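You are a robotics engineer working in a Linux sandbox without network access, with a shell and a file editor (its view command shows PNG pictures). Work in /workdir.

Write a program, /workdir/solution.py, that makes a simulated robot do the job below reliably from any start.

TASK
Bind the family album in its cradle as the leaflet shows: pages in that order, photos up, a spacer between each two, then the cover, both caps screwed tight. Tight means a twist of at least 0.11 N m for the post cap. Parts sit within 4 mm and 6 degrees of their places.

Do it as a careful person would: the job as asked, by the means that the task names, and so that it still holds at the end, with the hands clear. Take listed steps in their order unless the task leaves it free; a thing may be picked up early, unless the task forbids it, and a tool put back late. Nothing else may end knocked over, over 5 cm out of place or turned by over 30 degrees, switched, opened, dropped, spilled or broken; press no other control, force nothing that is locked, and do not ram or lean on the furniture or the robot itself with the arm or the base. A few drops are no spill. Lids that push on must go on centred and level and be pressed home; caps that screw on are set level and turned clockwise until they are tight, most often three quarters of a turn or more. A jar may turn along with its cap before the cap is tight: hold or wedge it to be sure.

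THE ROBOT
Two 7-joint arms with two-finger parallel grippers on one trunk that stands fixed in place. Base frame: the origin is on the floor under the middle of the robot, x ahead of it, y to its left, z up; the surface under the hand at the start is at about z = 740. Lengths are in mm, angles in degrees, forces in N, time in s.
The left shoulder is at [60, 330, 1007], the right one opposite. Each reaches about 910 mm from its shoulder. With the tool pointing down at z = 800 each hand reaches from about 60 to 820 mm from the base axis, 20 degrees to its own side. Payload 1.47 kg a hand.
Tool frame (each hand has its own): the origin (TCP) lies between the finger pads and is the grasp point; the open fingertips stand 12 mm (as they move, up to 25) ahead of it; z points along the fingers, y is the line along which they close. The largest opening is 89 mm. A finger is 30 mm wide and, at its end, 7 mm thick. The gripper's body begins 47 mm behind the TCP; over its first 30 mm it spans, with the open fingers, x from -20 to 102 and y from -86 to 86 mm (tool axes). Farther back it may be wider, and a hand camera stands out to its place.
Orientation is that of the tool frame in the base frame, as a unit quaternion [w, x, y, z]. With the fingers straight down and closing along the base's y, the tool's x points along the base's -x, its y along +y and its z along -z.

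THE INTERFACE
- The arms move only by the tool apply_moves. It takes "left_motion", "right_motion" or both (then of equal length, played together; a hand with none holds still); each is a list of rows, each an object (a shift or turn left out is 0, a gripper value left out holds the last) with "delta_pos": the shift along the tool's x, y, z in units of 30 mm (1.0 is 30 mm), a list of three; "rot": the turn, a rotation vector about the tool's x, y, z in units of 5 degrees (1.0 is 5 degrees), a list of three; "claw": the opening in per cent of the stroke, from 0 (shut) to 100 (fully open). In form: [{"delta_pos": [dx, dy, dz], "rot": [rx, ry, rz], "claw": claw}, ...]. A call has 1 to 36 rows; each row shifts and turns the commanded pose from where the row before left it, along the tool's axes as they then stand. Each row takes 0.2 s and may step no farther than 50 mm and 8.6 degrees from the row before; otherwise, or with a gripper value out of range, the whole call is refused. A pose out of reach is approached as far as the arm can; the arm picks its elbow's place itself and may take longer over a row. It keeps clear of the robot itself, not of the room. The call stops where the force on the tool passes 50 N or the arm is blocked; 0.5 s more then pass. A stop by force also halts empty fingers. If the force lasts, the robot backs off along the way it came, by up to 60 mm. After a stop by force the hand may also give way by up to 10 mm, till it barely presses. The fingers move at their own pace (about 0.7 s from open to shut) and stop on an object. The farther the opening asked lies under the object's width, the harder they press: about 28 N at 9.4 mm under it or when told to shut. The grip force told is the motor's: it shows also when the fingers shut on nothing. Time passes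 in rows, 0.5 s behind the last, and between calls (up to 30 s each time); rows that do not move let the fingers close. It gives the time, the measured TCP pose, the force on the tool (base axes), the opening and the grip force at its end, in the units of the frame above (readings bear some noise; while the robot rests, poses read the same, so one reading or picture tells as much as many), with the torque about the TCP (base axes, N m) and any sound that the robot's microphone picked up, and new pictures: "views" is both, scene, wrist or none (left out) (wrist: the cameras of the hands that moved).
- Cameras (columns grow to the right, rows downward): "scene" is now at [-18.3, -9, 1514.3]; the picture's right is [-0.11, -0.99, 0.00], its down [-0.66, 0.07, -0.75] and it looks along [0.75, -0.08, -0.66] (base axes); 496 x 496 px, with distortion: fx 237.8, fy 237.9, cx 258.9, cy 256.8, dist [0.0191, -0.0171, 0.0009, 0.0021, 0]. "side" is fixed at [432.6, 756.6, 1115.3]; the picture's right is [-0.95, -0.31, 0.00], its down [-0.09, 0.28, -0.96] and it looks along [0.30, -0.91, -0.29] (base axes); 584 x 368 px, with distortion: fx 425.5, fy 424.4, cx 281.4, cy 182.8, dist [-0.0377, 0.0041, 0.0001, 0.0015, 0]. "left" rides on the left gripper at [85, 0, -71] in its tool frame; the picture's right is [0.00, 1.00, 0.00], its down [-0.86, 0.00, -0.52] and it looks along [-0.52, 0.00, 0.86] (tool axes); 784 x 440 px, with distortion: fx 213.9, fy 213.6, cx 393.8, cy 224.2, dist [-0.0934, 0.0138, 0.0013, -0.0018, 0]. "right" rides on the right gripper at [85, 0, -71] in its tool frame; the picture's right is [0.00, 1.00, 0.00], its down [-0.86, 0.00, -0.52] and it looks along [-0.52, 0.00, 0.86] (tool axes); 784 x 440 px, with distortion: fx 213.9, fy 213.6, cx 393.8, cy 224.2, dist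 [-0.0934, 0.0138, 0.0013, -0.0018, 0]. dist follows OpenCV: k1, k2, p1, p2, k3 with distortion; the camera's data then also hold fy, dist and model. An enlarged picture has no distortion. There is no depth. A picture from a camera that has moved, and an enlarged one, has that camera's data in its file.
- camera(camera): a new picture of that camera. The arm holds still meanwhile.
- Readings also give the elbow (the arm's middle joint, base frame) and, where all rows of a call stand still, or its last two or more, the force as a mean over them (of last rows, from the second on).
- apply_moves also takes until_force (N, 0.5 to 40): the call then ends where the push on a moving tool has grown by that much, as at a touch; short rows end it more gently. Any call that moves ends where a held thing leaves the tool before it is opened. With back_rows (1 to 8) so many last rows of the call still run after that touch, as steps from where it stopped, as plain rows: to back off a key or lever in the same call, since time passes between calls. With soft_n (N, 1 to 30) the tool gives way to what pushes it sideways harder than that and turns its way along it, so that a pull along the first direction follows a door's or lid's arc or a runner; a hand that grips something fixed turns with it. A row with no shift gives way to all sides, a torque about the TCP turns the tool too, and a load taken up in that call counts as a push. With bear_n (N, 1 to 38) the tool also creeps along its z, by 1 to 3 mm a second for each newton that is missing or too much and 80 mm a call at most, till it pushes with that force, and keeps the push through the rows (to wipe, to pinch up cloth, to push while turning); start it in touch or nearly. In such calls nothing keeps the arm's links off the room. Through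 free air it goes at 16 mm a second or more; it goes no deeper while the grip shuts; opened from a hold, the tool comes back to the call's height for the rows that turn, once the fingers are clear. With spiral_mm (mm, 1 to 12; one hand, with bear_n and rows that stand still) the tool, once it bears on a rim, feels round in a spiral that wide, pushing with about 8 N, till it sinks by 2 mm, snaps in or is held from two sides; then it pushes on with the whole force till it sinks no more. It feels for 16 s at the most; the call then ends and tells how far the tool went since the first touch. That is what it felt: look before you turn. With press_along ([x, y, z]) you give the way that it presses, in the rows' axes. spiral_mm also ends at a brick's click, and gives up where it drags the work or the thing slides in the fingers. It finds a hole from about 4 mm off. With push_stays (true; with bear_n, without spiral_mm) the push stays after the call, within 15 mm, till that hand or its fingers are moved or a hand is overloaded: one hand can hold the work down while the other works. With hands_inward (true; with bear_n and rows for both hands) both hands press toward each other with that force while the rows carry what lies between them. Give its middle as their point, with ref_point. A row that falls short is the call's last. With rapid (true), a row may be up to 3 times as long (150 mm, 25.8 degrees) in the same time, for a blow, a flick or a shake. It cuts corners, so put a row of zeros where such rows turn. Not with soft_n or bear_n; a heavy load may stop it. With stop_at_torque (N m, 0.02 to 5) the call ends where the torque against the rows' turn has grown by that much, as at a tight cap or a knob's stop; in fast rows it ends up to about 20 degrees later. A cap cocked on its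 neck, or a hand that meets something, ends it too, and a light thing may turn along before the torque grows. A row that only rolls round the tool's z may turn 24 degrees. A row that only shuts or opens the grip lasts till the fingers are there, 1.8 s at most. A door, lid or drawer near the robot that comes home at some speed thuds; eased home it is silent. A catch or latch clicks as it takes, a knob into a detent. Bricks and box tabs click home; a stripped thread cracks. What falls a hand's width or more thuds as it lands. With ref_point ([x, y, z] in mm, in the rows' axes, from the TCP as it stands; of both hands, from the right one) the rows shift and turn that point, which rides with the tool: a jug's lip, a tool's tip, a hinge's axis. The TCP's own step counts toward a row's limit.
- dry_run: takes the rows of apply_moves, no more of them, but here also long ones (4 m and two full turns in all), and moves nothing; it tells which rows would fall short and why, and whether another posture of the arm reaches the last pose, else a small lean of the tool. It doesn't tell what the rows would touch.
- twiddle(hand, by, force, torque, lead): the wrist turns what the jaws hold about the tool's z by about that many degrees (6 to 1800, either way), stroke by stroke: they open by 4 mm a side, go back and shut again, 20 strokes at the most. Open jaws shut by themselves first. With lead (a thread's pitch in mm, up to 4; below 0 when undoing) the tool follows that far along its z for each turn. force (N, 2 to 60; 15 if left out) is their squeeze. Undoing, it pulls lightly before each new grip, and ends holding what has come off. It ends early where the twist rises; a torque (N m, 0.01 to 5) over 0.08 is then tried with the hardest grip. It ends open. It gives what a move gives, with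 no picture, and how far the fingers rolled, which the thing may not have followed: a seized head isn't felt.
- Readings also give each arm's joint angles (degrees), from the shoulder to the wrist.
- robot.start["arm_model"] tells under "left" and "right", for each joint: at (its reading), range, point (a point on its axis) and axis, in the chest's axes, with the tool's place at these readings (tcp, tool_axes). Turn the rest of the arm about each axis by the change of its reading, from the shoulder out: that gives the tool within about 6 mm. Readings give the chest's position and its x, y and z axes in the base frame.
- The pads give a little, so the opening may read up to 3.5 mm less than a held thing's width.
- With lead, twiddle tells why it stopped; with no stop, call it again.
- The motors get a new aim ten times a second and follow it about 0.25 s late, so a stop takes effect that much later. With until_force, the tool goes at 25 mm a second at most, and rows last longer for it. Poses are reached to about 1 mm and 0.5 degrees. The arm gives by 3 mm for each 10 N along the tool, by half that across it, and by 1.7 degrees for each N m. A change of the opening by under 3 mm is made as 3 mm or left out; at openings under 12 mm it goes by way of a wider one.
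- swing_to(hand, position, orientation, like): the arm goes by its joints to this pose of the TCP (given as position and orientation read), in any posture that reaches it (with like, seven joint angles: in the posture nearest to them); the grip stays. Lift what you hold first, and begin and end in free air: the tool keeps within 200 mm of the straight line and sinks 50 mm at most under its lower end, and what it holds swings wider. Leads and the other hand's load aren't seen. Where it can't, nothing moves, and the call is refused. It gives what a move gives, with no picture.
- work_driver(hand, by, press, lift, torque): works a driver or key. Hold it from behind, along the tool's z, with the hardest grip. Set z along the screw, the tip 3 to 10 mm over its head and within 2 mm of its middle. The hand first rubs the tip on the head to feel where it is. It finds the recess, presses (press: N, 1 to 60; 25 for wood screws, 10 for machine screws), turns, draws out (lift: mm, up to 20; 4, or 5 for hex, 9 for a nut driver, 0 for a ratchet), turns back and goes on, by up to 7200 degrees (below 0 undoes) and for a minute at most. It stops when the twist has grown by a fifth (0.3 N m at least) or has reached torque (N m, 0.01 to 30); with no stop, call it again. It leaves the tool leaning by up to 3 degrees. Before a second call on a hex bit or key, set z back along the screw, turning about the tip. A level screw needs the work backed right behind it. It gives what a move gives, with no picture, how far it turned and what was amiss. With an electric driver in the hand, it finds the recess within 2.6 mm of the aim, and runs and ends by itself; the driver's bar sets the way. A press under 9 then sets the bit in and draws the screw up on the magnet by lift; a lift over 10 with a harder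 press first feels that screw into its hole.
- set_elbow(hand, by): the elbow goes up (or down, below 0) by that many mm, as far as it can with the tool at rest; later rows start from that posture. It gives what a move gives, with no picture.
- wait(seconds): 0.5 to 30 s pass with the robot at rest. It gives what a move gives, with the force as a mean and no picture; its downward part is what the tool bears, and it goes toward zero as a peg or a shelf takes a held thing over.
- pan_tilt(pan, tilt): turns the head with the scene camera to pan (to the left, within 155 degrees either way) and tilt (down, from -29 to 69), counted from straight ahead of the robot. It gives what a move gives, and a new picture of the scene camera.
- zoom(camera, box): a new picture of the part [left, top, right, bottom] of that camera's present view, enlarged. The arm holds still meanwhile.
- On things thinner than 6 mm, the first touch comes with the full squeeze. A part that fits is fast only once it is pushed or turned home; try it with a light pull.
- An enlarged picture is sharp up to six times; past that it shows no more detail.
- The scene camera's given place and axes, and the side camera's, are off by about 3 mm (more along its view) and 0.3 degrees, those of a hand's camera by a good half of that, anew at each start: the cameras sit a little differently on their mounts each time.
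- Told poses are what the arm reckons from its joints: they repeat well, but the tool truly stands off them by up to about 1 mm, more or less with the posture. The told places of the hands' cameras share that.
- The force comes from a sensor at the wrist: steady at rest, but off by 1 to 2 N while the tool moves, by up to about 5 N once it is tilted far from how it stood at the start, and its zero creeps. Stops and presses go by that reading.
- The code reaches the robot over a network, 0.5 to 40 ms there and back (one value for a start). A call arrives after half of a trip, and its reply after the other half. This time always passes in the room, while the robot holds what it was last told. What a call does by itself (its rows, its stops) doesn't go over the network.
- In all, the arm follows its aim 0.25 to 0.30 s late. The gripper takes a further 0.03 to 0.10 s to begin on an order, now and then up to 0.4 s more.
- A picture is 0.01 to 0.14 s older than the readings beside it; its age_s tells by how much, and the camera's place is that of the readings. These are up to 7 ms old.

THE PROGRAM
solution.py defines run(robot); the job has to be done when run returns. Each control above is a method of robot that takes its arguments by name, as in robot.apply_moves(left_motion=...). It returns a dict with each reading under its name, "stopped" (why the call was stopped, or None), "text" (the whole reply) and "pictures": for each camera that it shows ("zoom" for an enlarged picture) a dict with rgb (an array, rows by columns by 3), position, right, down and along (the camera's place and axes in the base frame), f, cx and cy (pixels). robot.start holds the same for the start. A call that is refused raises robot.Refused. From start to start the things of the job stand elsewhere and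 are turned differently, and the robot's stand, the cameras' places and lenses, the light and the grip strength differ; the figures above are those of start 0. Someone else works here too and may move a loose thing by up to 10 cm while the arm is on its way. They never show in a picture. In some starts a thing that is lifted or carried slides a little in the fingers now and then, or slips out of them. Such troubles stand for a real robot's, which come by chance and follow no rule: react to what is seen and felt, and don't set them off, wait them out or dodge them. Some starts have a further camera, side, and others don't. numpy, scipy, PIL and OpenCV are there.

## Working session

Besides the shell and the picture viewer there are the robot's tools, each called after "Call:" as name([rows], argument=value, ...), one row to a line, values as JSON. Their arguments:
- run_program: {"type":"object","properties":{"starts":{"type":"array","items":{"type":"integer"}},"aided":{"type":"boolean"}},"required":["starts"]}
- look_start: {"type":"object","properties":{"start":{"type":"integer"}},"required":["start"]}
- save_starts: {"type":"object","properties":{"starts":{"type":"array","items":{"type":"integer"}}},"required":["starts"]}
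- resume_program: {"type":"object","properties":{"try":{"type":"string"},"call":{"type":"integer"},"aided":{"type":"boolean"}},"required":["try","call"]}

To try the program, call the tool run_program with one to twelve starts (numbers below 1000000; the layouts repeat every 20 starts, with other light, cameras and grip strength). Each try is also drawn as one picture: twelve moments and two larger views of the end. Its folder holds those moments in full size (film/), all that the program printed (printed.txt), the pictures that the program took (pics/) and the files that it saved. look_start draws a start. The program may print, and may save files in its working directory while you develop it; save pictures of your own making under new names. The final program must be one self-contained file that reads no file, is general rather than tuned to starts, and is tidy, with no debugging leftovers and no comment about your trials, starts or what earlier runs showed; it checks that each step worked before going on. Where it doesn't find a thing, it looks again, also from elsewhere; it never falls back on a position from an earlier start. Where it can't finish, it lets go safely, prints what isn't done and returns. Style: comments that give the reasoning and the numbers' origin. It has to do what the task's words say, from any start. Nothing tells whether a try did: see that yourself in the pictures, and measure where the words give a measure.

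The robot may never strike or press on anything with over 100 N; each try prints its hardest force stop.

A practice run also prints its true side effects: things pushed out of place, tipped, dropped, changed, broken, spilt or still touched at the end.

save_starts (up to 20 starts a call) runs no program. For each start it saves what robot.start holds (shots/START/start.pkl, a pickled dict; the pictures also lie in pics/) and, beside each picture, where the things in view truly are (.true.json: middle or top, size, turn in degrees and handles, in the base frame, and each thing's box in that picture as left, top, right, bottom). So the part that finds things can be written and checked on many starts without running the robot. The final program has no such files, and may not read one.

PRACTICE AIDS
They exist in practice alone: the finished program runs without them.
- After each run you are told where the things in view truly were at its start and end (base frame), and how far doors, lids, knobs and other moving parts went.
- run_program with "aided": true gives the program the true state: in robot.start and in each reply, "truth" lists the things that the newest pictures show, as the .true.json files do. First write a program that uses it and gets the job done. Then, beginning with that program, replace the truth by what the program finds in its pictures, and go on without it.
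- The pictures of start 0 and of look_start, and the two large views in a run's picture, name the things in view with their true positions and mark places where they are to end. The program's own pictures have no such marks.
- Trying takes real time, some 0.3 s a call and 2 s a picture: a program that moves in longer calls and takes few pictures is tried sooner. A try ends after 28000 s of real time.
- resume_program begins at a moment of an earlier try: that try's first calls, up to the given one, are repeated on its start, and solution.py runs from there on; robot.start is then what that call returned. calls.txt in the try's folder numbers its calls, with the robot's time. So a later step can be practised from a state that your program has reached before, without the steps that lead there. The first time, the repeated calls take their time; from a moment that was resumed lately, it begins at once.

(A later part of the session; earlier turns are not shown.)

```bash
cd /workdir; cat src/g_small.py src/dev.py src/drop.py src/res.py src/x11.py
```

```text
    # ------------------------------------------------------------ spacers and caps

    def support(self, point):
        """The height of what lies under a point: the album, the tray's floor or the table."""
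        x, y, _ = self.spine.inverse() @ point
        if abs(x) < 70 and -168 < y < 20:
            return self.stack_top
        if np.abs((self.tray.inverse() @ point)[:2]).max() < 100:
            return TRAY_FLOOR
        return TABLE

    def lookouts(self):
        """Where to look for a small part: the tray, then the table all round.  After
        trouble the album comes first, since nothing may be left lying on it."""
        album = self.spine.at_height(self.stack_top) @ [0, -50, 0]
        if self.again:
            yield album
        yield self.tray.p
        for view in itertools.islice(self.overviews(), 2):
            self.tray = self.see_tray(view) or self.tray
            yield self.tray.p
        for x, y in ((-130, 120), (-130, 330), (60, 420), (60, 140), (-130, -80)):
            yield np.array([album[0] + x, album[1] + y, TABLE])

    def find_parts(self, finder):
        """Look down with the left hand, spot by spot, till the finder sees parts."""
        hand = self.left
        if self.again:
            self.view_album()
        self.park(self.right)
        for spot in self.lookouts():
            lookout = overhead(hand, spot, 260)
            if hand.aim.R[2, 2] > -0.6:
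                self.park(hand)
            hand.rise(lookout.p[2])
            hand.move(lookout, width=STROKE)
            view = self.cell.look("left", spot, 170)
            found = finder(view, spot)
            if found:
                if np.linalg.norm((found[0].p - self.tray.p)[:2]) < 200:
                    tray = locate(view, TRAY, self.tray, 100, 30, 4, (4, 4, 0, 0, 0, 3), pale_wood)
                    self.tray = tray or self.tray
                return found
        raise Trouble("it cannot be found")

    def roomiest(self, grasps, width, held, others):
        """Of grasps in their order of liking, the first that keeps 3 mm off the tray's rim
        and rails and off other parts; after trouble, farther."""
        rim = [(-97, s, 97, s) for s in (-97, 97)] + [(s, -97, s, 97) for s in (-97, 97)]
        rails = [(x, -94, x, 94) for x in RAILS]
        obstacles = rods(self.tray, 3, *rim) + rods(self.tray, 4, *rails) + others
        return max(grasps, key=lambda grasp: min(room(grasp, width, held, obstacles), 3 + self.again))

    def pick(self, part, grasp, width, least_depth):
        """Take a small part with the left hand; tells how deep its fingers got."""
        hand = self.left
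        hand.move(grasp.shifted(14 * Z), speed=80)
        if hand.move(grasp, until_force=4):
            hand.move(hand.aim.shifted(3 * Z), hand.aim.shifted(0.3 * Z))
        depth = part.p[2] - (hand.pose @ [[-15, 0, TIP], [15, 0, TIP]])[:, 2].min()
        DBG(depth)
        if depth < least_depth:
            raise Trouble("the fingers met something beside it")
        hand.grip(0)
        self.check_hold(hand, width, "it")
        hand.load, hand.way_back = hand.pose.inverse() @ part, [hand.aim]
        hand.carry(hand.aim.shifted(25 * Z), speed=60)
        hand.rise(POST_TIP + 60)
        hand.way_back.append(hand.aim)
        self.check_hold(hand, width, "it")
        return depth

    def see_spacers(self, view, spot):
        """Grey bars; their holes tell them from the fingers and from shadows."""
        found = []
        for score, pose in scan(view, STRIP, Pose(spot + SPACER * Z), 170, 2.5, spread(90, 2.5), GREY, count=6):
            pose, share = refine(view, STRIP, pose, (3, 3, 6, 0, 0, 3), 5, GREY)
            DBG(score, share, pose, scan(view, HOLES, pose, 2, 0.7)[0][0])
            if score > 0.35 and share > 0.75 and scan(view, HOLES, pose, 2, 0.7)[0][0] > 0.56:
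                found.append(Pose(pose.p, turn(Z, (heading(pose.R[:, 0]) + 90) % 180 - 90)))
        return found

    def take_spacer(self):
        hand = self.left
        strip, *others = self.find_parts(self.see_spacers)
        others = [rod for other in others for rod in rods(other, SPACER_WIDTH / 2, (-58, 0, 58, 0))]

        def grasp(lean, shift=0):
            """Deep between the tray's rails, or else down to whatever it lies on."""
            point = strip @ [shift, 0, 0]
            point[2] = max(point[2] - SPACER - 7.5, self.support(point) + 0.3)
            return pinch(point, heading(strip.R[:, 0]), lean)

        lean = hand.least_lean(grasp, lambda lean: pinch(self.spine.p + 15 * Z, heading(self.spine.R[:, 0]), lean))
        hand.move(grasp(lean).shifted([-20, 0, 45]), width=36)
        view = self.cell.look("left", strip @ STRIP.rim, 20)
        strip = locate(view, HOLED_STRIP, strip, 12, 4, 1.5, (3, 3, 5, 0, 4, 3), GREY, least=0.35)
        if strip is None:
            raise Trouble("it has moved")
        on_rails = np.abs((strip @ PAIR)[:, 2] - RAIL_TOP - SPACER).max() < 2.5
        if on_rails:
            strip = upright(strip, RAIL_TOP + SPACER)
        grasps = [grasp(lean, shift) for shift in sorted(spread(24, 3), key=abs)]
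        best = self.roomiest(grasps, 36, SPACER_WIDTH, others)
        if self.pick(strip, best, SPACER_WIDTH, 1.5) > 6:
            if on_rails:
                self.vacant = self.tray.inverse() @ strip
        elif self.vacant is not None:
            place = self.tray @ Pose([RAILS.mean(), self.vacant.p[1], SPACER]) @ hand.load.inverse()
            hand.way_back = [place, place.shifted(12 * Z), place.at_height(hand.aim.p[2])]
            raise Trouble("it is held by the very tips, and goes back on the rails for a deeper grip")

    def see_held_spacer(self, reach):
        hand = self.left
        guess = hand.pose @ hand.load
        view = self.cell.look("left", guess @ STRIP.rim, 12)
        found = locate(view, HOLED_STRIP, guess, (reach, 2), 0, 1, (3, 1, 3, 0, 4, 1), GREY, guess.R, 0.3)
        if found is None:
            raise Trouble("it cannot be seen in the hand")
        hand.load = hand.pose.inverse() @ found

    def add_spacer(self):
        hand = self.left

        def place(z, x=0, y=0):
            return self.spine.at_height(z + SPACER) @ Pose([x, y, 0]) @ hand.load.inverse()

        if self.let_go:
            self.let_go = False   # if this second look fails too, it is taken up again
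            hand.move(overhead(hand, self.spine.p, 200), width=STROKE)
        else:
            self.take_spacer()
            lookout = place(POST_TIP + 30, -60, 24)
            hand.carry(lookout)
            self.see_posts("left", 12)
            self.see_held_spacer(10)
            self.line_up(place, lambda: self.see_held_spacer(5))
            # The fingertips stand up to 8 mm below it.
            hand.move(place(self.stack_top + 9), speed=15, until_force=3)
            if hand.pose.p[2] > place(POST_TIP - 2).p[2]:
                raise Trouble("it does not go over the posts")
            self.check_hold(hand, SPACER_WIDTH, "it")
            hand.load, self.let_go = None, True
            hand.grip(SPACER_WIDTH + 5)
            hand.move(hand.aim.shifted(30 * Z), speed=80)
            hand.move(lookout.shifted(-14 * Y), width=60)
        self.check_stack(hand, STRIP, SPACER, GREY)

    def see_caps(self, view, spot):
        found = []
        top = self.support(spot) + CAP_HEIGHT
        for score, pose in scan(view, CAP, Pose(spot).at_height(top), 170, 2.5, tint=BRASS, count=4, apart=17):
            pose, share = refine(view, CAP, pose, (3, 3, 0, 0, 0, 0), 4, BRASS)
            ray = pose.p - view.pose.p
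            # On the cover it would lie higher, and so nearer to the camera.
            point = next(point for z in (self.stack_top, TRAY_FLOOR, TABLE)
                         for point in [view.pose.p + ray * (z + CAP_HEIGHT - view.pose.p[2]) / ray[2]]
                         if self.support(point) >= z)
            DBG(score, share, point)
            bound = any(np.linalg.norm((self.spine @ PAIR[i] - point)[:2]) < 12 for i in self.capped)
            if score > 0.45 and share > 0.65 and not bound:
                found.append(Pose(point))
        return found

    def see_cap_face(self, guess, reach):
        view = self.cell.look("left", guess.p, reach + 16)
        cap = locate(view, CAP, guess, reach, 0, 1, (2, 2, 0, 0, 0, 0), BRASS)
        if cap is None:
            raise Trouble("it is not where it was")
        return refine(view, CAP_FACE, cap, (1, 1, 0, 0, 0, 0), 1, BRASS)[0]

    def turning_lean(self, post):
        facing = self.left.azimuth(post)
        return self.left.least_lean(*[lambda lean, way=way: pinch(post, facing + way, lean, 8) for way in (-45, 45)])

    def find_upright_cap(self):
        """A cap that stands bore down, and the other one as an obstacle.  From above, one
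        that has fallen shows its bore or its oblong side; it is tipped on till it stands."""
        hand = self.left
        for _ in range(6):
            cap, *others = self.find_parts(self.see_caps)
            others = [rod for other in others for rod in rods(other, CAP_WIDTH / 2, (0, 0, 0, 0))]
            hand.move(overhead(hand, cap.p, 200))
            view = self.cell.look("left", cap.p, 30)
            round_, face = scan(view, CAP, cap, 8, 0.7, tint=BRASS)[0]
            oblong, side = scan(view, CAP_SIDE, cap, 8, 1, spread(90, 5), BRASS)[0]
            bore = scan(view, BORE, face, 1, 0.5)[0][0]
            DBG(round_, oblong, bore, face, side)
            if max(round_, oblong) < 0.4:
                raise Trouble("it has moved")
            if oblong > round_:
                self.tumble(side, (0, 180, 90, -90), others, lying=True)
            elif bore > 0.45:
                self.tumble(Pose(face.p, self.tray.R), sorted(spread(90, 15), key=abs), others)
            else:
                return face, others
        raise Trouble("it does not come to stand bore down")

    def tumble(self, cap, ways, others, lying=False):
        """Take a cap, tip it forward by 75 degrees (its balance is at 61) and set it down on
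        the tray's free floor.  One that lies wedged is taken by its faces and only moved there."""
        hand = self.left
        foot = cap.at_height(self.support(cap.p) + 0.5).p
        facing = hand.azimuth(foot)
        ways = [way for way in np.add(ways, heading(cap.R[:, 0])) if level(way) @ level(facing) > -0.5]

        def grasp(way, ahead):
            lean = hand.least_lean(lambda lean: pinch(foot, way, lean, ahead), least=-10)
            return pinch(foot, way, lean, ahead)

        best = self.roomiest([grasp(way, ahead) for way in ways for ahead in (6, 12, 0, -12)],
                             32, CAP_HEIGHT if lying else CAP_WIDTH, others)
        hand.move(best.shifted(50 * Z), width=32)
        by_faces = lying and abs(best.R[:, 1] @ cap.R[:, 0]) > 0.7
        self.pick(cap, best, CAP_HEIGHT if by_faces else CAP_WIDTH, 6)
        middle = best.inverse() @ (foot + ((CAP_WIDTH if lying else CAP_HEIGHT) / 2 - 0.5) * Z)
        spots = self.tray.at_height(TRAY_FLOOR + 11.5) @ [[-52, y, 0] for y in (0, 45, -45)]
        spot = max(spots, key=lambda spot: min([60] + [np.linalg.norm(spot[:2] - rod[0]) for rod in others]))
        along = heading(self.tray.R[:, 0])
        tipped = downward(along + 90) if by_faces else downward(along, 65)
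        place = Pose(spot - tipped @ middle, tipped)
        hand.carry(place.shifted(80 * Z), place.shifted(25 * Z))
        hand.move(place, until_force=3)
        hand.load = None
        hand.grip(hand.width + 8)
        hand.move(hand.aim.shifted(45 * Z), pinch(spot + 130 * Z, along, 10), speed=120)
        self.park(hand)

    def take_cap(self, post):
        """The cap sits 8 mm behind the fingers' middle, where there is room for that."""
        hand = self.left
        cap, others = self.find_upright_cap()
        along = hand.azimuth(cap.p) if self.support(cap.p) != TRAY_FLOOR else heading(self.tray.R[:, 0])

        def grasp(lean, way=0, ahead=8):
            return pinch(cap.p - (CAP_HEIGHT - 3) * Z, along + way, lean, ahead)

        def best():
            return self.roomiest([grasp(lean, way, ahead) for way in sorted(spread(90, 15), key=abs)
                                  for ahead in (8, 11, 0, -8, -11)], 32, CAP_WIDTH, others)

        lean = max(self.turning_lean(post), hand.least_lean(grasp))
        hand.move(best().shifted(40 * Z - 10 * level(along)), width=32)
        cap = self.see_cap_face(cap, 8)
        grasp = best()
        self.pick(Pose(cap.p, turn(Z, heading(grasp.R[:, 0]))), grasp, CAP_WIDTH, 5)

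    def see_held_cap(self):
        """It can only slide down between the pads, which its bearing from the camera shows."""
        hand = self.left
        guess = hand.pose @ hand.load
        found = locate(self.cell.look("left", guess.p, 22), CAP_FACE, guess, (6, 1.5), 0, 0.7,
                       (0, 1, 2, 0, 0, 0), None, guess.R[:, ::-1], 0.4)
        if found is None or (hand.pose.inverse() @ found.p)[2] > TIP - 1:
            raise Trouble("it has slid in the fingers")
        hand.load = hand.pose.inverse() @ found

    def set_cap(self, index):
        """The cap's bore takes the post from about 1 mm off and then sinks by 2.5 to 4.5 mm.
        A first touch beside the bore tells the tip's height; then feel for the bore."""
        hand = self.left
        facing = turn(Z, hand.azimuth(self.spine @ PAIR[index]))

        def place(z, off):
            post = Pose(self.spine @ PAIR[index] + facing @ off, facing)
            return post.at_height(z + CAP_HEIGHT) @ hand.load.inverse()

        def touch(off):
            """Where the cap's top comes to rest."""
            hand.move(hand.aim.at_height(place(POST_TIP + 4, off).p[2]), place(POST_TIP + 3, off), speed=60)
            hand.move(place(POST_TIP - 7, off), speed=10, until_force=2.5)
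            self.see_held_cap()
            return (hand.pose @ hand.load).p

        hand.carry(place(POST_TIP + 25, -50 * X))
        self.see_posts("left", 8, PAIR[index:index + 1])
        self.see_held_cap()
        hand.move(place(POST_TIP + 12, 5.5 * Y))
        on_tip = touch(5.5 * Y)[2]   # off toward a pad, where the push cannot tilt it
        high = on_tip - POST_TIP - CAP_HEIGHT
        DBG(high)
        if abs(high) > 3:
            self.riding = np.sign(PAIR[index, 0]) * (high > 0)
            raise Trouble(f"its post was felt {high:+.0f} mm off the right height")
        rings = [radius * level(way) for radius in (1.3, 2.4) for way in (180, 0, 120, 300, 60, 240)]
        for off in [0 * X] + rings:
            cap = touch(off - 0.6 * X)   # the view from beyond the post errs about so much
            DBG(off, on_tip - cap[2], cap - self.spine @ PAIR[index])
            if 1.5 < on_tip - cap[2] < 6:
                hand.load, self.let_go = None, True
                return cap
        raise Trouble("it does not go on its post")

    def add_cap(self, index):
        hand = self.left
        post = self.spine @ PAIR[index]
        if self.let_go:
            self.let_go = False   # unless it is still there, it has to be fetched again
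            self.view_album()
            self.park(self.right)
            top = (self.spine @ Pose(PAIR[index])).at_height(SHOULDER + CAP_HEIGHT + 1.5)
            hand.move(overhead(hand, top.p, 200), width=CAP_WIDTH + 8)
            axis, self.let_go = self.see_cap_face(top, 5).p, True
            hand.move(pinch(axis + 10 * Z, hand.azimuth(post), self.turning_lean(post), 8))
        else:
            if self.riding:
                side, self.riding = self.riding, 0
                self.push_off_fence(side)
            self.take_cap(post)
            axis = self.set_cap(index)
        self.tighten(axis)
        self.capped.append(index)
        hand.move(hand.aim.shifted(40 * Z), speed=80)

    def tighten(self, axis):
        """Turn clockwise, stroke by stroke, till the twist passes 0.125 N m twice running."""
        hand = self.left
        facing, lean = hand.azimuth(axis), self.turning_lean(Pose(axis).at_height(POST_TIP).p)
        axis = Pose(axis).at_height(self.stack_top + 3.5).p

        def stroke(start, end):
            ways = np.linspace(start, end, int(abs(end - start) / 8) + 2)
            return [pinch(axis, facing + way, lean, 8) for way in ways]

        def way():
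            return (heading(hand.aim.R[:, 0]) - facing + 180) % 360 - 180

        half = 60 if max(hand.stretch(pose) for pose in stroke(60, -60)) < EASY_STRETCH + 5 else 45
        stopped = False
        for _ in range(30):   # the thread takes a good four turns
            hand.grip(CAP_WIDTH + 8)
            hand.move(*stroke(way(), half), spin=43)
            hand.grip(0)
            self.check_hold(hand, CAP_WIDTH, "it")
            before, stopped = stopped, hand.move(*stroke(half, -half)[1:], spin=43, stop_at_torque=0.125)
            DBG(_, stopped, way(), hand.read("ft_force"))
            if before and stopped and way() > half - 35:
                # The pads slide at 0.14 to 0.2 N m, so a last short pull cannot overdo it.
                hand.move(*stroke(way(), way() - 25)[1:], spin=43)
                hand.grip(CAP_WIDTH + 8)
                return
        raise Trouble("it does not get tight")


def run(robot):
    job = Job(robot)
    steps = [("reading the leaflet and finding the album", job.get_ready), ("page 1", job.add_sheet)]
    for page in (2, 3, 4):
        steps += [(f"spacer {page - 1}", job.add_spacer), (f"page {page}", job.add_sheet)]
    # The far cap comes first: the hand reaches over the near post to turn it.
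    steps += [("the cover", job.add_sheet), ("squaring the album in its cradle", job.square_up),
              ("the far cap", lambda: job.add_cap(1)), ("the near cap", lambda: job.add_cap(0)),
              ("the last check of the album's place", job.square_up)]
    while steps and job.attempt(*steps[0]):
        steps.pop(0)
    job.clear()
    print("Not done: " + "; ".join(name for name, _ in steps) if steps else "The album is bound.")

# ---- development hooks
import pickle as _pk, sys as _sys
np.set_printoptions(precision=2,suppress=True,linewidth=170)
_N=[0]; _look=Cell.look; _call=Cell.call
def _look2(self,camera,points,margin):
    v=_look(self,camera,points,margin); _N[0]+=1
    tag='%03d_%s'%(_N[0],globals().get('TAG') or _sys._getframe(1).f_code.co_name); globals()['TAG']=None
    cv2.imwrite(tag+'.jpg',v.rgb[:,:,::-1],[1,95])
    _pk.dump(dict(pic=self.state['pictures']['zoom'],points=np.array(points),pose=(v.pose.p,v.pose.R),camera=camera,state={k:x for k,x in self.state.items() if k not in('pictures','arm_model','text')}),open(tag+'.pkl','wb'))
    v.tag=tag
    return v
Cell.look=_look2
_LOG=open('log.txt','w'); _C=[0]
def _call2(self,control,**a):
    _C[0]+=1
    r=_call(self,control,**a)
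    h=a.get('hand') or ('left' if 'left_motion' in a else 'right' if 'right_motion' in a else None)
    if h:
        s=self.state; f=_sys._getframe(1); names=[]
        while f and len(names)<3:
            if f.f_code.co_name not in('move','grip'): names.append('%s:%d'%(f.f_code.co_name,f.f_lineno))
            f=f.f_back
        _LOG.write('%d t%.0f %s %s p%s q%s F%s T%s w%.1f g%.0f %s %s %s\n'%(_C[0],s['time'],h[0],names[0]+'<'+names[1],s[h+'_position'],[round(x) for x in s[h+'_joint angles']],s[h+'_ft_force'],s[h+'_ft_torque'],s[h+'_width'],s[h+'_grasp_force'],('like%s'%[round(x) for x in a['like']]) if 'like' in a else '',r['stopped'] or '',{k:v for k,v in r.items() if 'sound' in k or 'hear' in k} or '')); _LOG.flush()
    return r
Cell.call=_call2
def tag(t): globals()['TAG']=t
def DBG(*a):
    f=_sys._getframe(1)
    _LOG.write('   #%d %s: %s\n'%(_N[0],f.f_code.co_name,' '.join('%.2f'%x if isinstance(x,(float,np.floating)) else ('p%s r%s'%(x.p,Rotation.from_matrix(x.R).as_rotvec(degrees=True).round(1)) if isinstance(x,Pose) else str(x)) for x in a))); _LOG.flush()

# practice harness: let sheets go in mid-carry
DROPS={}; _call3=Cell.call; _JOB=[None]
def _dropcall(self,control,**a):
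    job=_JOB[0]
    f=_sys._getframe(2)
    if job and control=='apply_moves' and 'right_motion' in a and f.f_code.co_name=='carry':
        k=5-len(job.sheets); stage=1 if len(f.f_locals['poses'])==11 else 0 if f.f_locals['pace'].get('speed')==100 else -5
        if k in DROPS and int(DROPS[k])==stage:
            share=DROPS.pop(k)%1; rows=a['right_motion']; j=int(share*len(rows))
            rows=[dict(r) for r in rows[:j+3]]
            rows[j]['claw']=9; rows+=[{}]*(j+3-len(rows))
            r=_call3(self,control,right_motion=rows)
            r=_call3(self,control,right_motion=[{'claw':0}])
            r=dict(r); r['stopped']='DROPPED %d at %.2f'%(k,stage+share)
            return r
    return _call3(self,control,**a)
Cell.call=_dropcall
_init=Job.__init__
def _init2(self,robot):
    _init(self,robot); _JOB[0]=self
    self.rng=np.random.default_rng(int(abs(sum(robot.start['pictures']['scene']['position']))*1000)%100000)
    plan_drops(self)
Job.__init__=_init2
def plan_drops(job): pass

_ARM={'left': {'at': [35.34, -10.09, 4.09, 109.71, 0.73, 80.35, -140.74], 'range': [[-175.0, 175.0], [-116.0, 118.0], [-175.0, 175.0], [-3.0, 181.0], [-175.0, 175.0], [-95.0, 178.0], [-175.0, 175.0]], 'point': [[60.0, 330.0, 0.0], [60.0, 330.0, 0.0], [18.1, 359.7, 288.5], [58.0, 326.8, 297.6], [328.9, 104.2, 316.7], [328.9, 104.2, 316.7], [387.8, 56.1, 219.7]], 'axis': [[0.0, 0.0, -1.0], [0.5784, 0.8157, 0.0], [0.1429, -0.1013, -0.9845], [0.6343, 0.773, 0.0125], [-0.7635, 0.6237, 0.1675], [0.6327, 0.7744, -0.0001], [0.0, 0.0002, 1.0]], 'slides': [False, False, False, False, False, False, False], 'tcp': [387.8, 56.1, 69.9], 'tool_axes': [[-1.0, -0.0003, 0.0], [-0.0003, 1.0, -0.0002], [0.0, -0.0002, -1.0]]}, 'right': {'at': [-68.7, -30.0, 44.82, 126.85, 21.3, 76.41, 146.72], 'range':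 [[-175.0, 175.0], [-116.0, 118.0], [-175.0, 175.0], [-3.0, 181.0], [-175.0, 175.0], [-95.0, 178.0], [-175.0, 175.0]], 'point': [[60.0, -330.0, 0.0], [60.0, -330.0, 0.0], [6.8, -193.5, 253.7], [53.0, -210.1, 272.4], [361.1, -378.3, 261.9], [361.1, -378.3, 261.9], [424.6, -419.8, 164.8]], 'axis': [[0.0, 0.0, 1.0], [0.9317, 0.3633, 0.0], [-0.1817, 0.4659, 0.866], [0.4391, 0.8264, -0.3525], [0.813, -0.5325, -0.2355], [0.548, 0.8365, 0.0007], [-0.0001, 0.0009, -1.0]], 'slides': [False, False, False, False, False, False, False], 'tcp': [424.6, -419.7, 15.0], 'tool_axes': [[-1.0, -0.001, 0.0001], [-0.001, 1.0, 0.0009], [-0.0001, 0.0009, -1.0]]}}
def resumed(robot):
    st=dict(robot.start); st['arm_model']=_ARM
    st['pictures']={c:robot.camera(camera=c)['pictures'][c] for c in ('scene','left','right')}
    class R:
        start=st
        def __getattr__(self,k): return getattr(robot,k)
    return Job(R())
def tr(job,*names):
    return [(t['name'],t.get('centre'),t.get('yaw'),t.get('size')) for t in job.cell.state.get('truth',[]) if any(n in t['name'] for n in names)]
def plan_drops(job):
    for k in range(5): DROPS[k]=job.rng.uniform(0.0,0.9) if job.rng.random()<0.4 else 1+job.rng.uniform(0.0,0.45)
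def run(robot):
    job=Job(robot); hand=job.right
    job.attempt('ready',job.get_ready)
    job.seek('rack',job.see_rack)
    rack=Pose(np.mean([s.pose.p for s in job.sheets],0),turn(Z,heading(job.sheets[0].pose.R[:,1])-90)).at_height(TABLE)
    for k in range(5):
        sheet=job.sheets[0]; why=''; known=[(s.name,s.colour,None if s.pose is None else (s.pose.p,s.pose.R)) for s in job.sheets]
        for job.again in range(2):
            try: job.draw_sheet(sheet)
            except Trouble as w: why=str(w)
            last=hand.pose.p; job.clear()
            if 'DROPPED' in why or 'left the tool' in why: break
        else:
            DBG('SKIP',k,why); job.sheets.pop(0); continue
        region=[[x,y,TABLE+60] for x in (rack.p[0]-260,rack.p[0]+160) for y in (rack.p[1]-200,rack.p[1]+380)]
        job.cell.turn_head(rack.p+[0,90,60])
        tag('s%d'%k); views=[job.cell.look('scene',region,30)]
        for off in ((-130,190,0),(-130,-120,0),(110,-120,0)):
            hand.move(overhead(hand,rack@off,385),width=STROKE)
            tag('s%d'%k); views.append(job.cell.look('right',region,30))
        _pk.dump(dict(known=known,rack=(rack.p,rack.R),spine=(job.spine.p,job.spine.R),last=last,why=why,tags=[v.tag for v in views],truth=job.cell.state.get('truth'),call=_C[0]),open('stray%d.pk'%k,'wb'))
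        job.park(hand); job.sheets.pop(0)
```

Call:
run_program(starts=[400,401,402,403,404,405,406,407,408,409,410,411])

```text
start 400: the program ran to its end; ended at 816 s after 504 calls; force stops 0; side effects: none; picture: runs/057_start400/film.png
truly, at the start (base frame, mm): album page middle [642.0, -302.0, 840.0], turned -7.0 degrees; spacer strip middle [722.0, 285.0, 756.0], turned -90.0 degrees; album page middle [725.0, -312.0, 840.0], turned -7.0 degrees; spacer strip middle [722.0, 230.0, 756.0], turned -90.0 degrees; album page middle [600.0, -298.0, 840.0], turned -7.0 degrees; spacer strip middle [722.0, 175.0, 756.0], turned -90.0 degrees; album page middle [685.0, -307.0, 840.0], turned -7.0 degrees; album cover middle [761.0, -316.0, 840.0], turned 173.0 degrees; post cap middle [621.0, 265.0, 750.0], turned 124.0 degrees; post cap middle [632.0, 195.0, 750.0], turned 90.0 degrees; page rack middle [678.0, -306.0, 758.0], turned -97.0 degrees
truly, at the end (base frame, mm): album page middle [709.0, -28.0, 790.0], turned -90.0 degrees; spacer strip middle [710.0, 50.0, 791.0], turned -90.0 degrees; album page middle [709.0, -28.0, 795.0], turned -90.0 degrees; spacer strip middle [710.0, 51.0, 796.0], turned -90.0 degrees; album page middle [709.0, -27.0, 800.0], turned -90.0 degrees; spacer strip middle [711.0, 51.0, 801.0], turned -90.0 degrees; album page middle [709.0, -27.0, 804.0], turned -90.0 degrees; album cover middle [709.0, -27.0, 806.0], turned -90.0 degrees; post cap middle [670.0, 50.0, 813.0], turned 80.0 degrees; post cap middle [750.0, 50.0, 813.0], turned 40.0 degrees
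The album is bound.

start 401: the program ran to its end; ended at 778 s after 494 calls; force stops 0; side effects: none; picture: runs/057_start401/film.png
truly, at the start (base frame, mm): album page middle [492.0, -317.0, 840.0], turned -5.0 degrees; spacer strip middle [559.0, 284.0, 756.0], turned -94.0 degrees; album page middle [576.0, -324.0, 840.0], turned -5.0 degrees; spacer strip middle [555.0, 229.0, 756.0], turned -94.0 degrees; album page middle [451.0, -313.0, 840.0], turned -5.0 degrees; spacer strip middle [551.0, 174.0, 756.0], turned -94.0 degrees; album page middle [536.0, -321.0, 840.0], turned -5.0 degrees; album cover middle [612.0, -327.0, 840.0], turned 174.0 degrees; post cap middle [468.0, 271.0, 750.0], turned 86.0 degrees; post cap middle [463.0, 201.0, 750.0], turned 86.0 degrees; album back middle [560.0, -30.0, 800.0], turned -90.0 degrees; binding cradle middle [560.0, -30.0, 765.0], turned -90.0 degrees; page rack middle [529.0, -320.0, 758.0], turned -95.0 degrees; binding tray middle [533.0, 231.0, 747.0], turned -94.0 degrees
truly, at the end (base frame, mm): album page middle [559.0, -28.0, 790.0], turned -91.0 degrees; spacer strip middle [560.0, 51.0, 796.0], turned -90.0 degrees; album page middle [559.0, -27.0, 795.0], turned -90.0 degrees; spacer strip middle [561.0, 51.0, 801.0], turned -90.0 degrees; album page middle [559.0, -27.0, 800.0], turned -90.0 degrees; spacer strip middle [560.0, 51.0, 791.0], turned -90.0 degrees; album page middle [559.0, -27.0, 804.0], turned -90.0 degrees; album cover middle [559.0, -27.0, 806.0], turned -90.0 degrees; post cap middle [520.0, 50.0, 813.0], turned 27.0 degrees; post cap middle [600.0, 50.0, 813.0], turned 35.0 degrees; page rack middle [529.0, -320.0, 758.0], turned -95.0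 degrees
page 4: the right hand did not get to [ 533. -344.  978.]: stopped in row 5 (right hand): the held thing left the tool; the commanded pose is now the measured one
The album is bound.

start 402: the program ran to its end; ended at 757 s after 485 calls; force stops 0; side effects: none; picture: runs/057_start402/film.png
truly, at the start (base frame, mm): album page middle [430.0, -271.0, 840.0], turned -9.0 degrees; spacer strip middle [522.0, 335.0, 756.0], turned -90.0 degrees; album page middle [513.0, -285.0, 840.0], turned -9.0 degrees; spacer strip middle [522.0, 280.0, 756.0], turned -90.0 degrees; album page middle [389.0, -264.0, 840.0], turned -9.0 degrees; spacer strip middle [522.0, 225.0, 756.0], turned -90.0 degrees; album page middle [473.0, -278.0, 840.0], turned -9.0 degrees; album cover middle [548.0, -291.0, 840.0], turned 170.0 degrees; post cap middle [432.0, 315.0, 750.0], turned 90.0 degrees; post cap middle [432.0, 245.0, 750.0], turned 90.0 degrees; album back middle [510.0, 20.0, 800.0], turned -90.0 degrees; page rack middle [466.0, -277.0, 758.0], turned -99.0 degrees; binding cradle middle [510.0, 20.0, 765.0], turned -90.0 degrees; checked napkin middle [659.0, -583.0, 760.0], its own corners [[587.0, -534.0, 741.0], [628.0, -643.0, 741.0], [627.0, -619.0, 778.0], [715.0, -462.0, 743.0]], 22% lying open; binding tray middle [500.0, 280.0, 747.0], turned -90.0 degrees
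truly, at the end (base frame, mm): album page middle [509.0, 20.0, 790.0], turned -91.0 degrees; spacer strip middle [511.0, 99.0, 801.0], turned -90.0 degrees; album page middle [510.0, 20.0, 795.0], turned -90.0 degrees; spacer strip middle [509.0, 99.0, 796.0], turned -90.0 degrees; album page middle [509.0, 21.0, 800.0], turned -90.0 degrees; spacer strip middle [511.0, 99.0, 791.0], turned -91.0 degrees; album page middle [510.0, 21.0, 804.0], turned -90.0 degrees; album cover middle [510.0, 21.0, 806.0], turned -90.0 degrees; post cap middle [550.0, 98.0, 813.0], turned 19.0 degrees; post cap middle [470.0, 99.0, 813.0], turned 7.0 degrees; page rack middle [466.0, -277.0, 758.0], turned -99.0 degrees; binding tray middle [500.0, 280.0, 747.0], turned -90.0 degrees
The album is bound.

start 403: the program ran to its end; ended at 821 s after 604 calls; force stops 0; side effects: none; picture: runs/057_start403/film.png
truly, at the start (base frame, mm): album page middle [493.0, -163.0, 840.0], turned -10.0 degrees; spacer strip middle [572.0, 435.0, 756.0], turned -90.0 degrees; album page middle [576.0, -178.0, 840.0], turned -10.0 degrees; spacer strip middle [572.0, 380.0, 756.0], turned -90.0 degrees; album page middle [452.0, -156.0, 840.0], turned -10.0 degrees; spacer strip middle [572.0, 325.0, 756.0], turned -90.0 degrees; album page middle [536.0, -171.0, 840.0], turned -10.0 degrees; album cover middle [611.0, -184.0, 840.0], turned 169.0 degrees; post cap middle [482.0, 415.0, 750.0], turned 90.0 degrees; post cap middle [482.0, 345.0, 750.0], turned 90.0 degrees; album back middle [560.0, 120.0, 800.0], turned -90.0 degrees; binding cradle middle [560.0, 120.0, 765.0], turned -90.0 degrees; binding tray middle [550.0, 380.0, 747.0], turned -90.0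 degrees; page rack middle [529.0, -170.0, 758.0], turned -100.0 degrees
truly, at the end (base frame, mm): album page middle [560.0, 113.0, 791.0], turned -89.0 degrees; spacer strip middle [574.0, 433.0, 758.0], turned -90.0 degrees; album page middle [560.0, 113.0, 796.0], turned -89.0 degrees; spacer strip middle [559.0, 192.0, 797.0], turned -89.0 degrees; album page middle [668.0, 470.0, 753.0], turned -14.0 degrees; spacer strip middle [559.0, 192.0, 792.0], turned -90.0 degrees; album page middle [560.0, 113.0, 800.0], turned -89.0 degrees; album cover middle [611.0, -184.0, 840.0], turned -12.0 degrees; post cap middle [482.0, 415.0, 750.0], turned 90.0 degrees; post cap middle [482.0, 345.0, 750.0], turned 90.0 degrees; binding tray middle [550.0, 380.0, 747.0], turned -90.0 degrees
page 3: it does not go over the posts
page 3: the left hand did not get to [ 465.  -43. 1075.]: stopped (left hand): the held thing left the tool; the commanded pose is now the measured one
the left hand did not get to [ 534.  404. 1120.]: 6 mm and 0 degrees short
page 3: it is not where it was seen
page 3: it is not where it was seen
page 3: it is not where it was seen
page 3: it is not where it was seen
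spacer 3: it cannot be found
spacer 3: it cannot be found
spacer 3: it cannot be found
spacer 3: it cannot be found
spacer 3: it cannot be found
spacer 3: it cannot be found
spacer 3: it cannot be found
spacer 3: it cannot be found
Not done: spacer 3; page 4; the cover; squaring the album in its cradle; the far cap; the near cap; the last check of the album's place

start 404: the program ran to its end; ended at 803 s after 500 calls; force stops 0; side effects: none; picture: runs/057_start404/film.png
truly, at the start (base frame, mm): album page middle [603.0, -221.0, 840.0], turned 8.0 degrees; spacer strip middle [699.0, 377.0, 756.0], turned -99.0 degrees; album page middle [686.0, -210.0, 840.0], turned 8.0 degrees; spacer strip middle [691.0, 323.0, 756.0], turned -99.0 degrees; album page middle [562.0, -227.0, 840.0], turned 8.0 degrees; spacer strip middle [682.0, 269.0, 756.0], turned -99.0 degrees; album page middle [646.0, -216.0, 840.0], turned 8.0 degrees; album cover middle [722.0, -205.0, 840.0], turned -173.0 degrees; post cap middle [607.0, 372.0, 750.0], turned 81.0 degrees; post cap middle [581.0, 314.0, 750.0], turned 28.0 degrees; album back middle [660.0, 70.0, 800.0], turned -90.0 degrees; binding cradle middle [660.0, 70.0, 765.0], turned -90.0 degrees; binding tray middle [669.0, 326.0, 747.0], turned -99.0 degrees; page rack middle [639.0, -216.0, 758.0], turned -82.0 degrees
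truly, at the end (base frame, mm): album page middle [659.0, 72.0, 790.0], turned -90.0 degrees; spacer strip middle [660.0, 150.0, 801.0], turned -90.0 degrees; album page middle [658.0, 72.0, 795.0], turned -90.0 degrees; spacer strip middle [660.0, 150.0, 791.0], turned -90.0 degrees; album page middle [659.0, 72.0, 800.0], turned -90.0 degrees; spacer strip middle [660.0, 150.0, 796.0], turned -90.0 degrees; album page middle [658.0, 72.0, 804.0], turned -90.0 degrees; album cover middle [659.0, 72.0, 806.0], turned -90.0 degrees; post cap middle [619.0, 150.0, 813.0], turned 38.0 degrees; post cap middle [699.0, 149.0, 813.0], turned 2.0 degrees
the far cap: it is not in the left hand
The album is bound.

start 405: the program ran to its end; ended at 774 s after 473 calls; force stops 0; side effects: none; picture: runs/057_start405/film.png
truly, at the start (base frame, mm): album page middle [546.0, -373.0, 840.0], turned 1.0 degrees; spacer strip middle [602.0, 233.0, 756.0], turned -93.0 degrees; album page middle [630.0, -371.0, 840.0], turned 1.0 degrees; spacer strip middle [599.0, 178.0, 756.0], turned -93.0 degrees; album page middle [504.0, -374.0, 840.0], turned 1.0 degrees; spacer strip middle [597.0, 123.0, 756.0], turned -93.0 degrees; album page middle [589.0, -372.0, 840.0], turned 1.0 degrees; album cover middle [665.0, -370.0, 840.0], turned -179.0 degrees; post cap middle [498.0, 205.0, 750.0], turned 91.0 degrees; post cap middle [505.0, 135.0, 750.0], turned -169.0 degrees; album back middle [610.0, -80.0, 800.0], turned -90.0 degrees; binding cradle middle [610.0, -80.0, 765.0], turned -90.0 degrees; page rack middle [582.0, -372.0, 758.0], turned -89.0 degrees; binding tray middle [577.0, 179.0, 747.0], turned -93.0 degrees
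truly, at the end (base frame, mm): album page middle [609.0, -79.0, 790.0], turned -90.0 degrees; spacer strip middle [611.0, 0.0, 801.0], turned -90.0 degrees; album page middle [609.0, -79.0, 795.0], turned -90.0 degrees; spacer strip middle [611.0, 0.0, 791.0], turned -91.0 degrees; album page middle [609.0, -79.0, 800.0], turned -90.0 degrees; spacer strip middle [610.0, 0.0, 796.0], turned -91.0 degrees; album page middle [610.0, -78.0, 804.0], turned -90.0 degrees; album cover middle [609.0, -79.0, 806.0], turned -90.0 degrees; post cap middle [570.0, 0.0, 813.0], turned 28.0 degrees; post cap middle [650.0, -1.0, 813.0], turned 136.0 degrees; page rack middle [582.0, -372.0, 758.0], turned -89.0 degrees
The album is bound.

start 406: the program ran to its end; ended at 852 s after 517 calls; force stops 0; side effects: none; picture: runs/057_start406/film.png
truly, at the start (base frame, mm): album page middle [635.0, -300.0, 840.0], turned -5.0 degrees; spacer strip middle [724.0, 283.0, 756.0], turned -91.0 degrees; album page middle [718.0, -307.0, 840.0], turned -5.0 degrees; spacer strip middle [724.0, 228.0, 756.0], turned -91.0 degrees; album page middle [593.0, -297.0, 840.0], turned -5.0 degrees; spacer strip middle [723.0, 173.0, 756.0], turned -91.0 degrees; album page middle [678.0, -304.0, 840.0], turned -5.0 degrees; album cover middle [754.0, -310.0, 840.0], turned 174.0 degrees; post cap middle [634.0, 264.0, 750.0], turned 89.0 degrees; post cap middle [633.0, 194.0, 750.0], turned 89.0 degrees; album back middle [710.0, -30.0, 800.0], turned -90.0 degrees; binding cradle middle [710.0, -30.0, 765.0], turned -90.0 degrees; binding tray middle [702.0, 228.0, 747.0], turned -91.0 degrees
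truly, at the end (base frame, mm): album page middle [709.0, -30.0, 790.0], turned -91.0 degrees; spacer strip middle [711.0, 49.0, 801.0], turned -91.0 degrees; album page middle [709.0, -30.0, 795.0], turned -91.0 degrees; spacer strip middle [711.0, 49.0, 791.0], turned -91.0 degrees; album page middle [709.0, -29.0, 800.0], turned -91.0 degrees; spacer strip middle [711.0, 49.0, 796.0], turned -91.0 degrees; album page middle [710.0, -29.0, 804.0], turned -91.0 degrees; album cover middle [710.0, -29.0, 806.0], turned -91.0 degrees; post cap middle [751.0, 47.0, 813.0], turned 35.0 degrees; post cap middle [671.0, 48.0, 813.0], turned 25.0 degrees
the near cap: it is not in the left hand
The album is bound.

start 407: the program ran to its end; ended at 795 s after 499 calls; force stops 0; side effects: none; picture: runs/057_start407/film.png
truly, at the start (base frame, mm): album page middle [605.0, -192.0, 840.0], turned 7.0 degrees; spacer strip middle [678.0, 436.0, 756.0], turned -101.0 degrees; album page middle [689.0, -183.0, 840.0], turned 7.0 degrees; spacer strip middle [668.0, 382.0, 756.0], turned -101.0 degrees; album page middle [563.0, -197.0, 840.0], turned 7.0 degrees; spacer strip middle [658.0, 328.0, 756.0], turned -101.0 degrees; album page middle [648.0, -187.0, 840.0], turned 7.0 degrees; album cover middle [724.0, -178.0, 840.0], turned -174.0 degrees; post cap middle [587.0, 441.0, 750.0], turned 64.0 degrees; post cap middle [564.0, 379.0, 750.0], turned -120.0 degrees; page rack middle [641.0, -188.0, 758.0], turned -83.0 degrees; album back middle [660.0, 120.0, 800.0], turned -90.0 degrees
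truly, at the end (base frame, mm): album page middle [659.0, 121.0, 790.0], turned -91.0 degrees; spacer strip middle [661.0, 199.0, 796.0], turned -90.0 degrees; album page middle [659.0, 120.0, 795.0], turned -90.0 degrees; spacer strip middle [661.0, 199.0, 801.0], turned -90.0 degrees; album page middle [660.0, 121.0, 800.0], turned -90.0 degrees; spacer strip middle [661.0, 199.0, 791.0], turned -90.0 degrees; album page middle [660.0, 121.0, 804.0], turned -90.0 degrees; album cover middle [660.0, 121.0, 806.0], turned -90.0 degrees; post cap middle [700.0, 198.0, 813.0], turned 33.0 degrees; post cap middle [620.0, 199.0, 813.0], turned -160.0 degrees
the near cap: it is not where it was
The album is bound.

start 408: the program ran to its end; ended at 792 s after 475 calls; force stops 0; side effects: none; picture: runs/057_start408/film.png
truly, at the start (base frame, mm): album page middle [579.0, -292.0, 840.0], turned 25.0 degrees; spacer strip middle [710.0, 329.0, 756.0], turned -99.0 degrees; album page middle [656.0, -257.0, 840.0], turned 25.0 degrees; spacer strip middle [701.0, 275.0, 756.0], turned -99.0 degrees; album page middle [541.0, -310.0, 840.0], turned 25.0 degrees; spacer strip middle [692.0, 220.0, 756.0], turned -99.0 degrees; album page middle [619.0, -274.0, 840.0], turned 25.0 degrees; album cover middle [688.0, -242.0, 840.0], turned -156.0 degrees; post cap middle [618.0, 323.0, 750.0], turned 81.0 degrees; post cap middle [607.0, 254.0, 750.0], turned 81.0 degrees; album back middle [660.0, 20.0, 800.0], turned -90.0 degrees; binding cradle middle [660.0, 20.0, 765.0], turned -90.0 degrees; binding tray middle [679.0, 278.0, 747.0], turned -99.0 degrees
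truly, at the end (base frame, mm): album page middle [659.0, 22.0, 790.0], turned -90.0 degrees; spacer strip middle [661.0, 101.0, 801.0], turned -90.0 degrees; album page middle [659.0, 22.0, 795.0], turned -90.0 degrees; spacer strip middle [660.0, 101.0, 791.0], turned -90.0 degrees; album page middle [659.0, 23.0, 800.0], turned -90.0 degrees; spacer strip middle [660.0, 101.0, 796.0], turned -90.0 degrees; album page middle [659.0, 23.0, 804.0], turned -90.0 degrees; album cover middle [660.0, 23.0, 806.0], turned -90.0 degrees; post cap middle [620.0, 100.0, 813.0], turned 26.0 degrees; post cap middle [700.0, 100.0, 813.0], turned 34.0 degrees
The album is bound.

start 409: the program ran to its end; ended at 780 s after 492 calls; force stops 0; side effects: none; picture: runs/057_start409/film.png
truly, at the start (base frame, mm): album page middle [445.0, -256.0, 840.0], turned -4.0 degrees; spacer strip middle [560.0, 331.0, 756.0], turned -101.0 degrees; album page middle [529.0, -263.0, 840.0], turned -4.0 degrees; spacer strip middle [549.0, 277.0, 756.0], turned -101.0 degrees; album page middle [403.0, -253.0, 840.0], turned -4.0 degrees; spacer strip middle [539.0, 223.0, 756.0], turned -101.0 degrees; album page middle [489.0, -260.0, 840.0], turned -4.0 degrees; album cover middle [565.0, -266.0, 840.0], turned 175.0 degrees; post cap middle [467.0, 328.0, 750.0], turned 79.0 degrees; post cap middle [455.0, 259.0, 750.0], turned 79.0 degrees; album back middle [510.0, 20.0, 800.0], turned -90.0 degrees; binding cradle middle [510.0, 20.0, 765.0], turned -90.0 degrees; page rack middle [481.0, -259.0, 758.0], turned -94.0 degrees; album leaflet middle [789.0, 90.0, 873.0], turned -97.0 degrees; binding tray middle [528.0, 281.0, 747.0], turned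 -101.0 degrees
truly, at the end (base frame, mm): album page middle [509.0, 21.0, 790.0], turned -90.0 degrees; spacer strip middle [511.0, 100.0, 801.0], turned -90.0 degrees; album page middle [510.0, 21.0, 795.0], turned -90.0 degrees; spacer strip middle [510.0, 100.0, 791.0], turned -90.0 degrees; album page middle [510.0, 22.0, 800.0], turned -90.0 degrees; spacer strip middle [510.0, 100.0, 796.0], turned -90.0 degrees; album page middle [510.0, 22.0, 804.0], turned -90.0 degrees; album cover middle [510.0, 22.0, 806.0], turned -90.0 degrees; post cap middle [470.0, 100.0, 813.0], turned 18.0 degrees; post cap middle [550.0, 100.0, 813.0], turned 27.0 degrees; page rack middle [481.0, -259.0, 758.0], turned -94.0 degrees
the cover: it does not go over the posts
The album is bound.

start 410: the program ran to its end; ended at 751 s after 473 calls; force stops 0; side effects: none; picture: runs/057_start410/film.png
truly, at the start (base frame, mm): album page middle [488.0, -243.0, 840.0], turned 17.0 degrees; spacer strip middle [544.0, 378.0, 756.0], turned -94.0 degrees; album page middle [568.0, -219.0, 840.0], turned 17.0 degrees; spacer strip middle [540.0, 323.0, 756.0], turned -94.0 degrees; album page middle [447.0, -255.0, 840.0], turned 17.0 degrees; spacer strip middle [537.0, 268.0, 756.0], turned -94.0 degrees; album page middle [529.0, -231.0, 840.0], turned 17.0 degrees; album cover middle [602.0, -209.0, 840.0], turned -164.0 degrees; post cap middle [453.0, 364.0, 750.0], turned 86.0 degrees; post cap middle [448.0, 294.0, 750.0], turned 86.0 degrees; page rack middle [522.0, -233.0, 758.0], turned -73.0 degrees; album back middle [560.0, 70.0, 800.0], turned -90.0 degrees; binding cradle middle [560.0, 70.0, 765.0], turned -90.0 degrees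; binding tray middle [518.0, 325.0, 747.0], turned -94.0 degrees
truly, at the end (base frame, mm): album page middle [559.0, 70.0, 790.0], turned -91.0 degrees; spacer strip middle [562.0, 148.0, 791.0], turned -91.0 degrees; album page middle [559.0, 70.0, 795.0], turned -91.0 degrees; spacer strip middle [562.0, 148.0, 801.0], turned -91.0 degrees; album page middle [559.0, 70.0, 800.0], turned -91.0 degrees; spacer strip middle [561.0, 148.0, 796.0], turned -91.0 degrees; album page middle [559.0, 70.0, 804.0], turned -91.0 degrees; album cover middle [559.0, 70.0, 806.0], turned -91.0 degrees; post cap middle [521.0, 148.0, 813.0], turned 22.0 degrees; post cap middle [601.0, 147.0, 813.0], turned 36.0 degrees; binding tray middle [518.0, 325.0, 747.0], turned -94.0 degrees
The album is bound.

start 411: the program ran to its end; ended at 759 s after 473 calls; force stops 0; side effects: none; picture: runs/057_start411/film.png
truly, at the start (base frame, mm): album page middle [483.0, -146.0, 840.0], turned -1.0 degrees; spacer strip middle [557.0, 434.0, 756.0], turned -93.0 degrees; album page middle [567.0, -147.0, 840.0], turned -1.0 degrees; spacer strip middle [554.0, 379.0, 756.0], turned -93.0 degrees; album page middle [441.0, -145.0, 840.0], turned -1.0 degrees; spacer strip middle [551.0, 325.0, 756.0], turned -93.0 degrees; album page middle [526.0, -146.0, 840.0], turned -1.0 degrees; album cover middle [602.0, -148.0, 840.0], turned 178.0 degrees; post cap middle [451.0, 433.0, 750.0], turned -115.0 degrees; post cap middle [462.0, 349.0, 750.0], turned 87.0 degrees; album back middle [560.0, 120.0, 800.0], turned -90.0 degrees; page rack middle [519.0, -146.0, 758.0], turned -91.0 degrees; binding cradle middle [560.0, 120.0, 765.0], turned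 -90.0 degrees; binding tray middle [532.0, 381.0, 747.0], turned -93.0 degrees
truly, at the end (base frame, mm): album page middle [559.0, 120.0, 790.0], turned -91.0 degrees; spacer strip middle [561.0, 199.0, 796.0], turned -91.0 degrees; album page middle [559.0, 120.0, 795.0], turned -91.0 degrees; spacer strip middle [562.0, 199.0, 801.0], turned -91.0 degrees; album page middle [560.0, 121.0, 800.0], turned -91.0 degrees; spacer strip middle [561.0, 198.0, 791.0], turned -91.0 degrees; album page middle [560.0, 121.0, 804.0], turned -91.0 degrees; album cover middle [560.0, 121.0, 806.0], turned -91.0 degrees; post cap middle [521.0, 199.0, 813.0], turned -161.0 degrees; post cap middle [601.0, 198.0, 813.0], turned 44.0 degrees; binding tray middle [532.0, 381.0, 747.0], turned -93.0 degrees
The album is bound.
```

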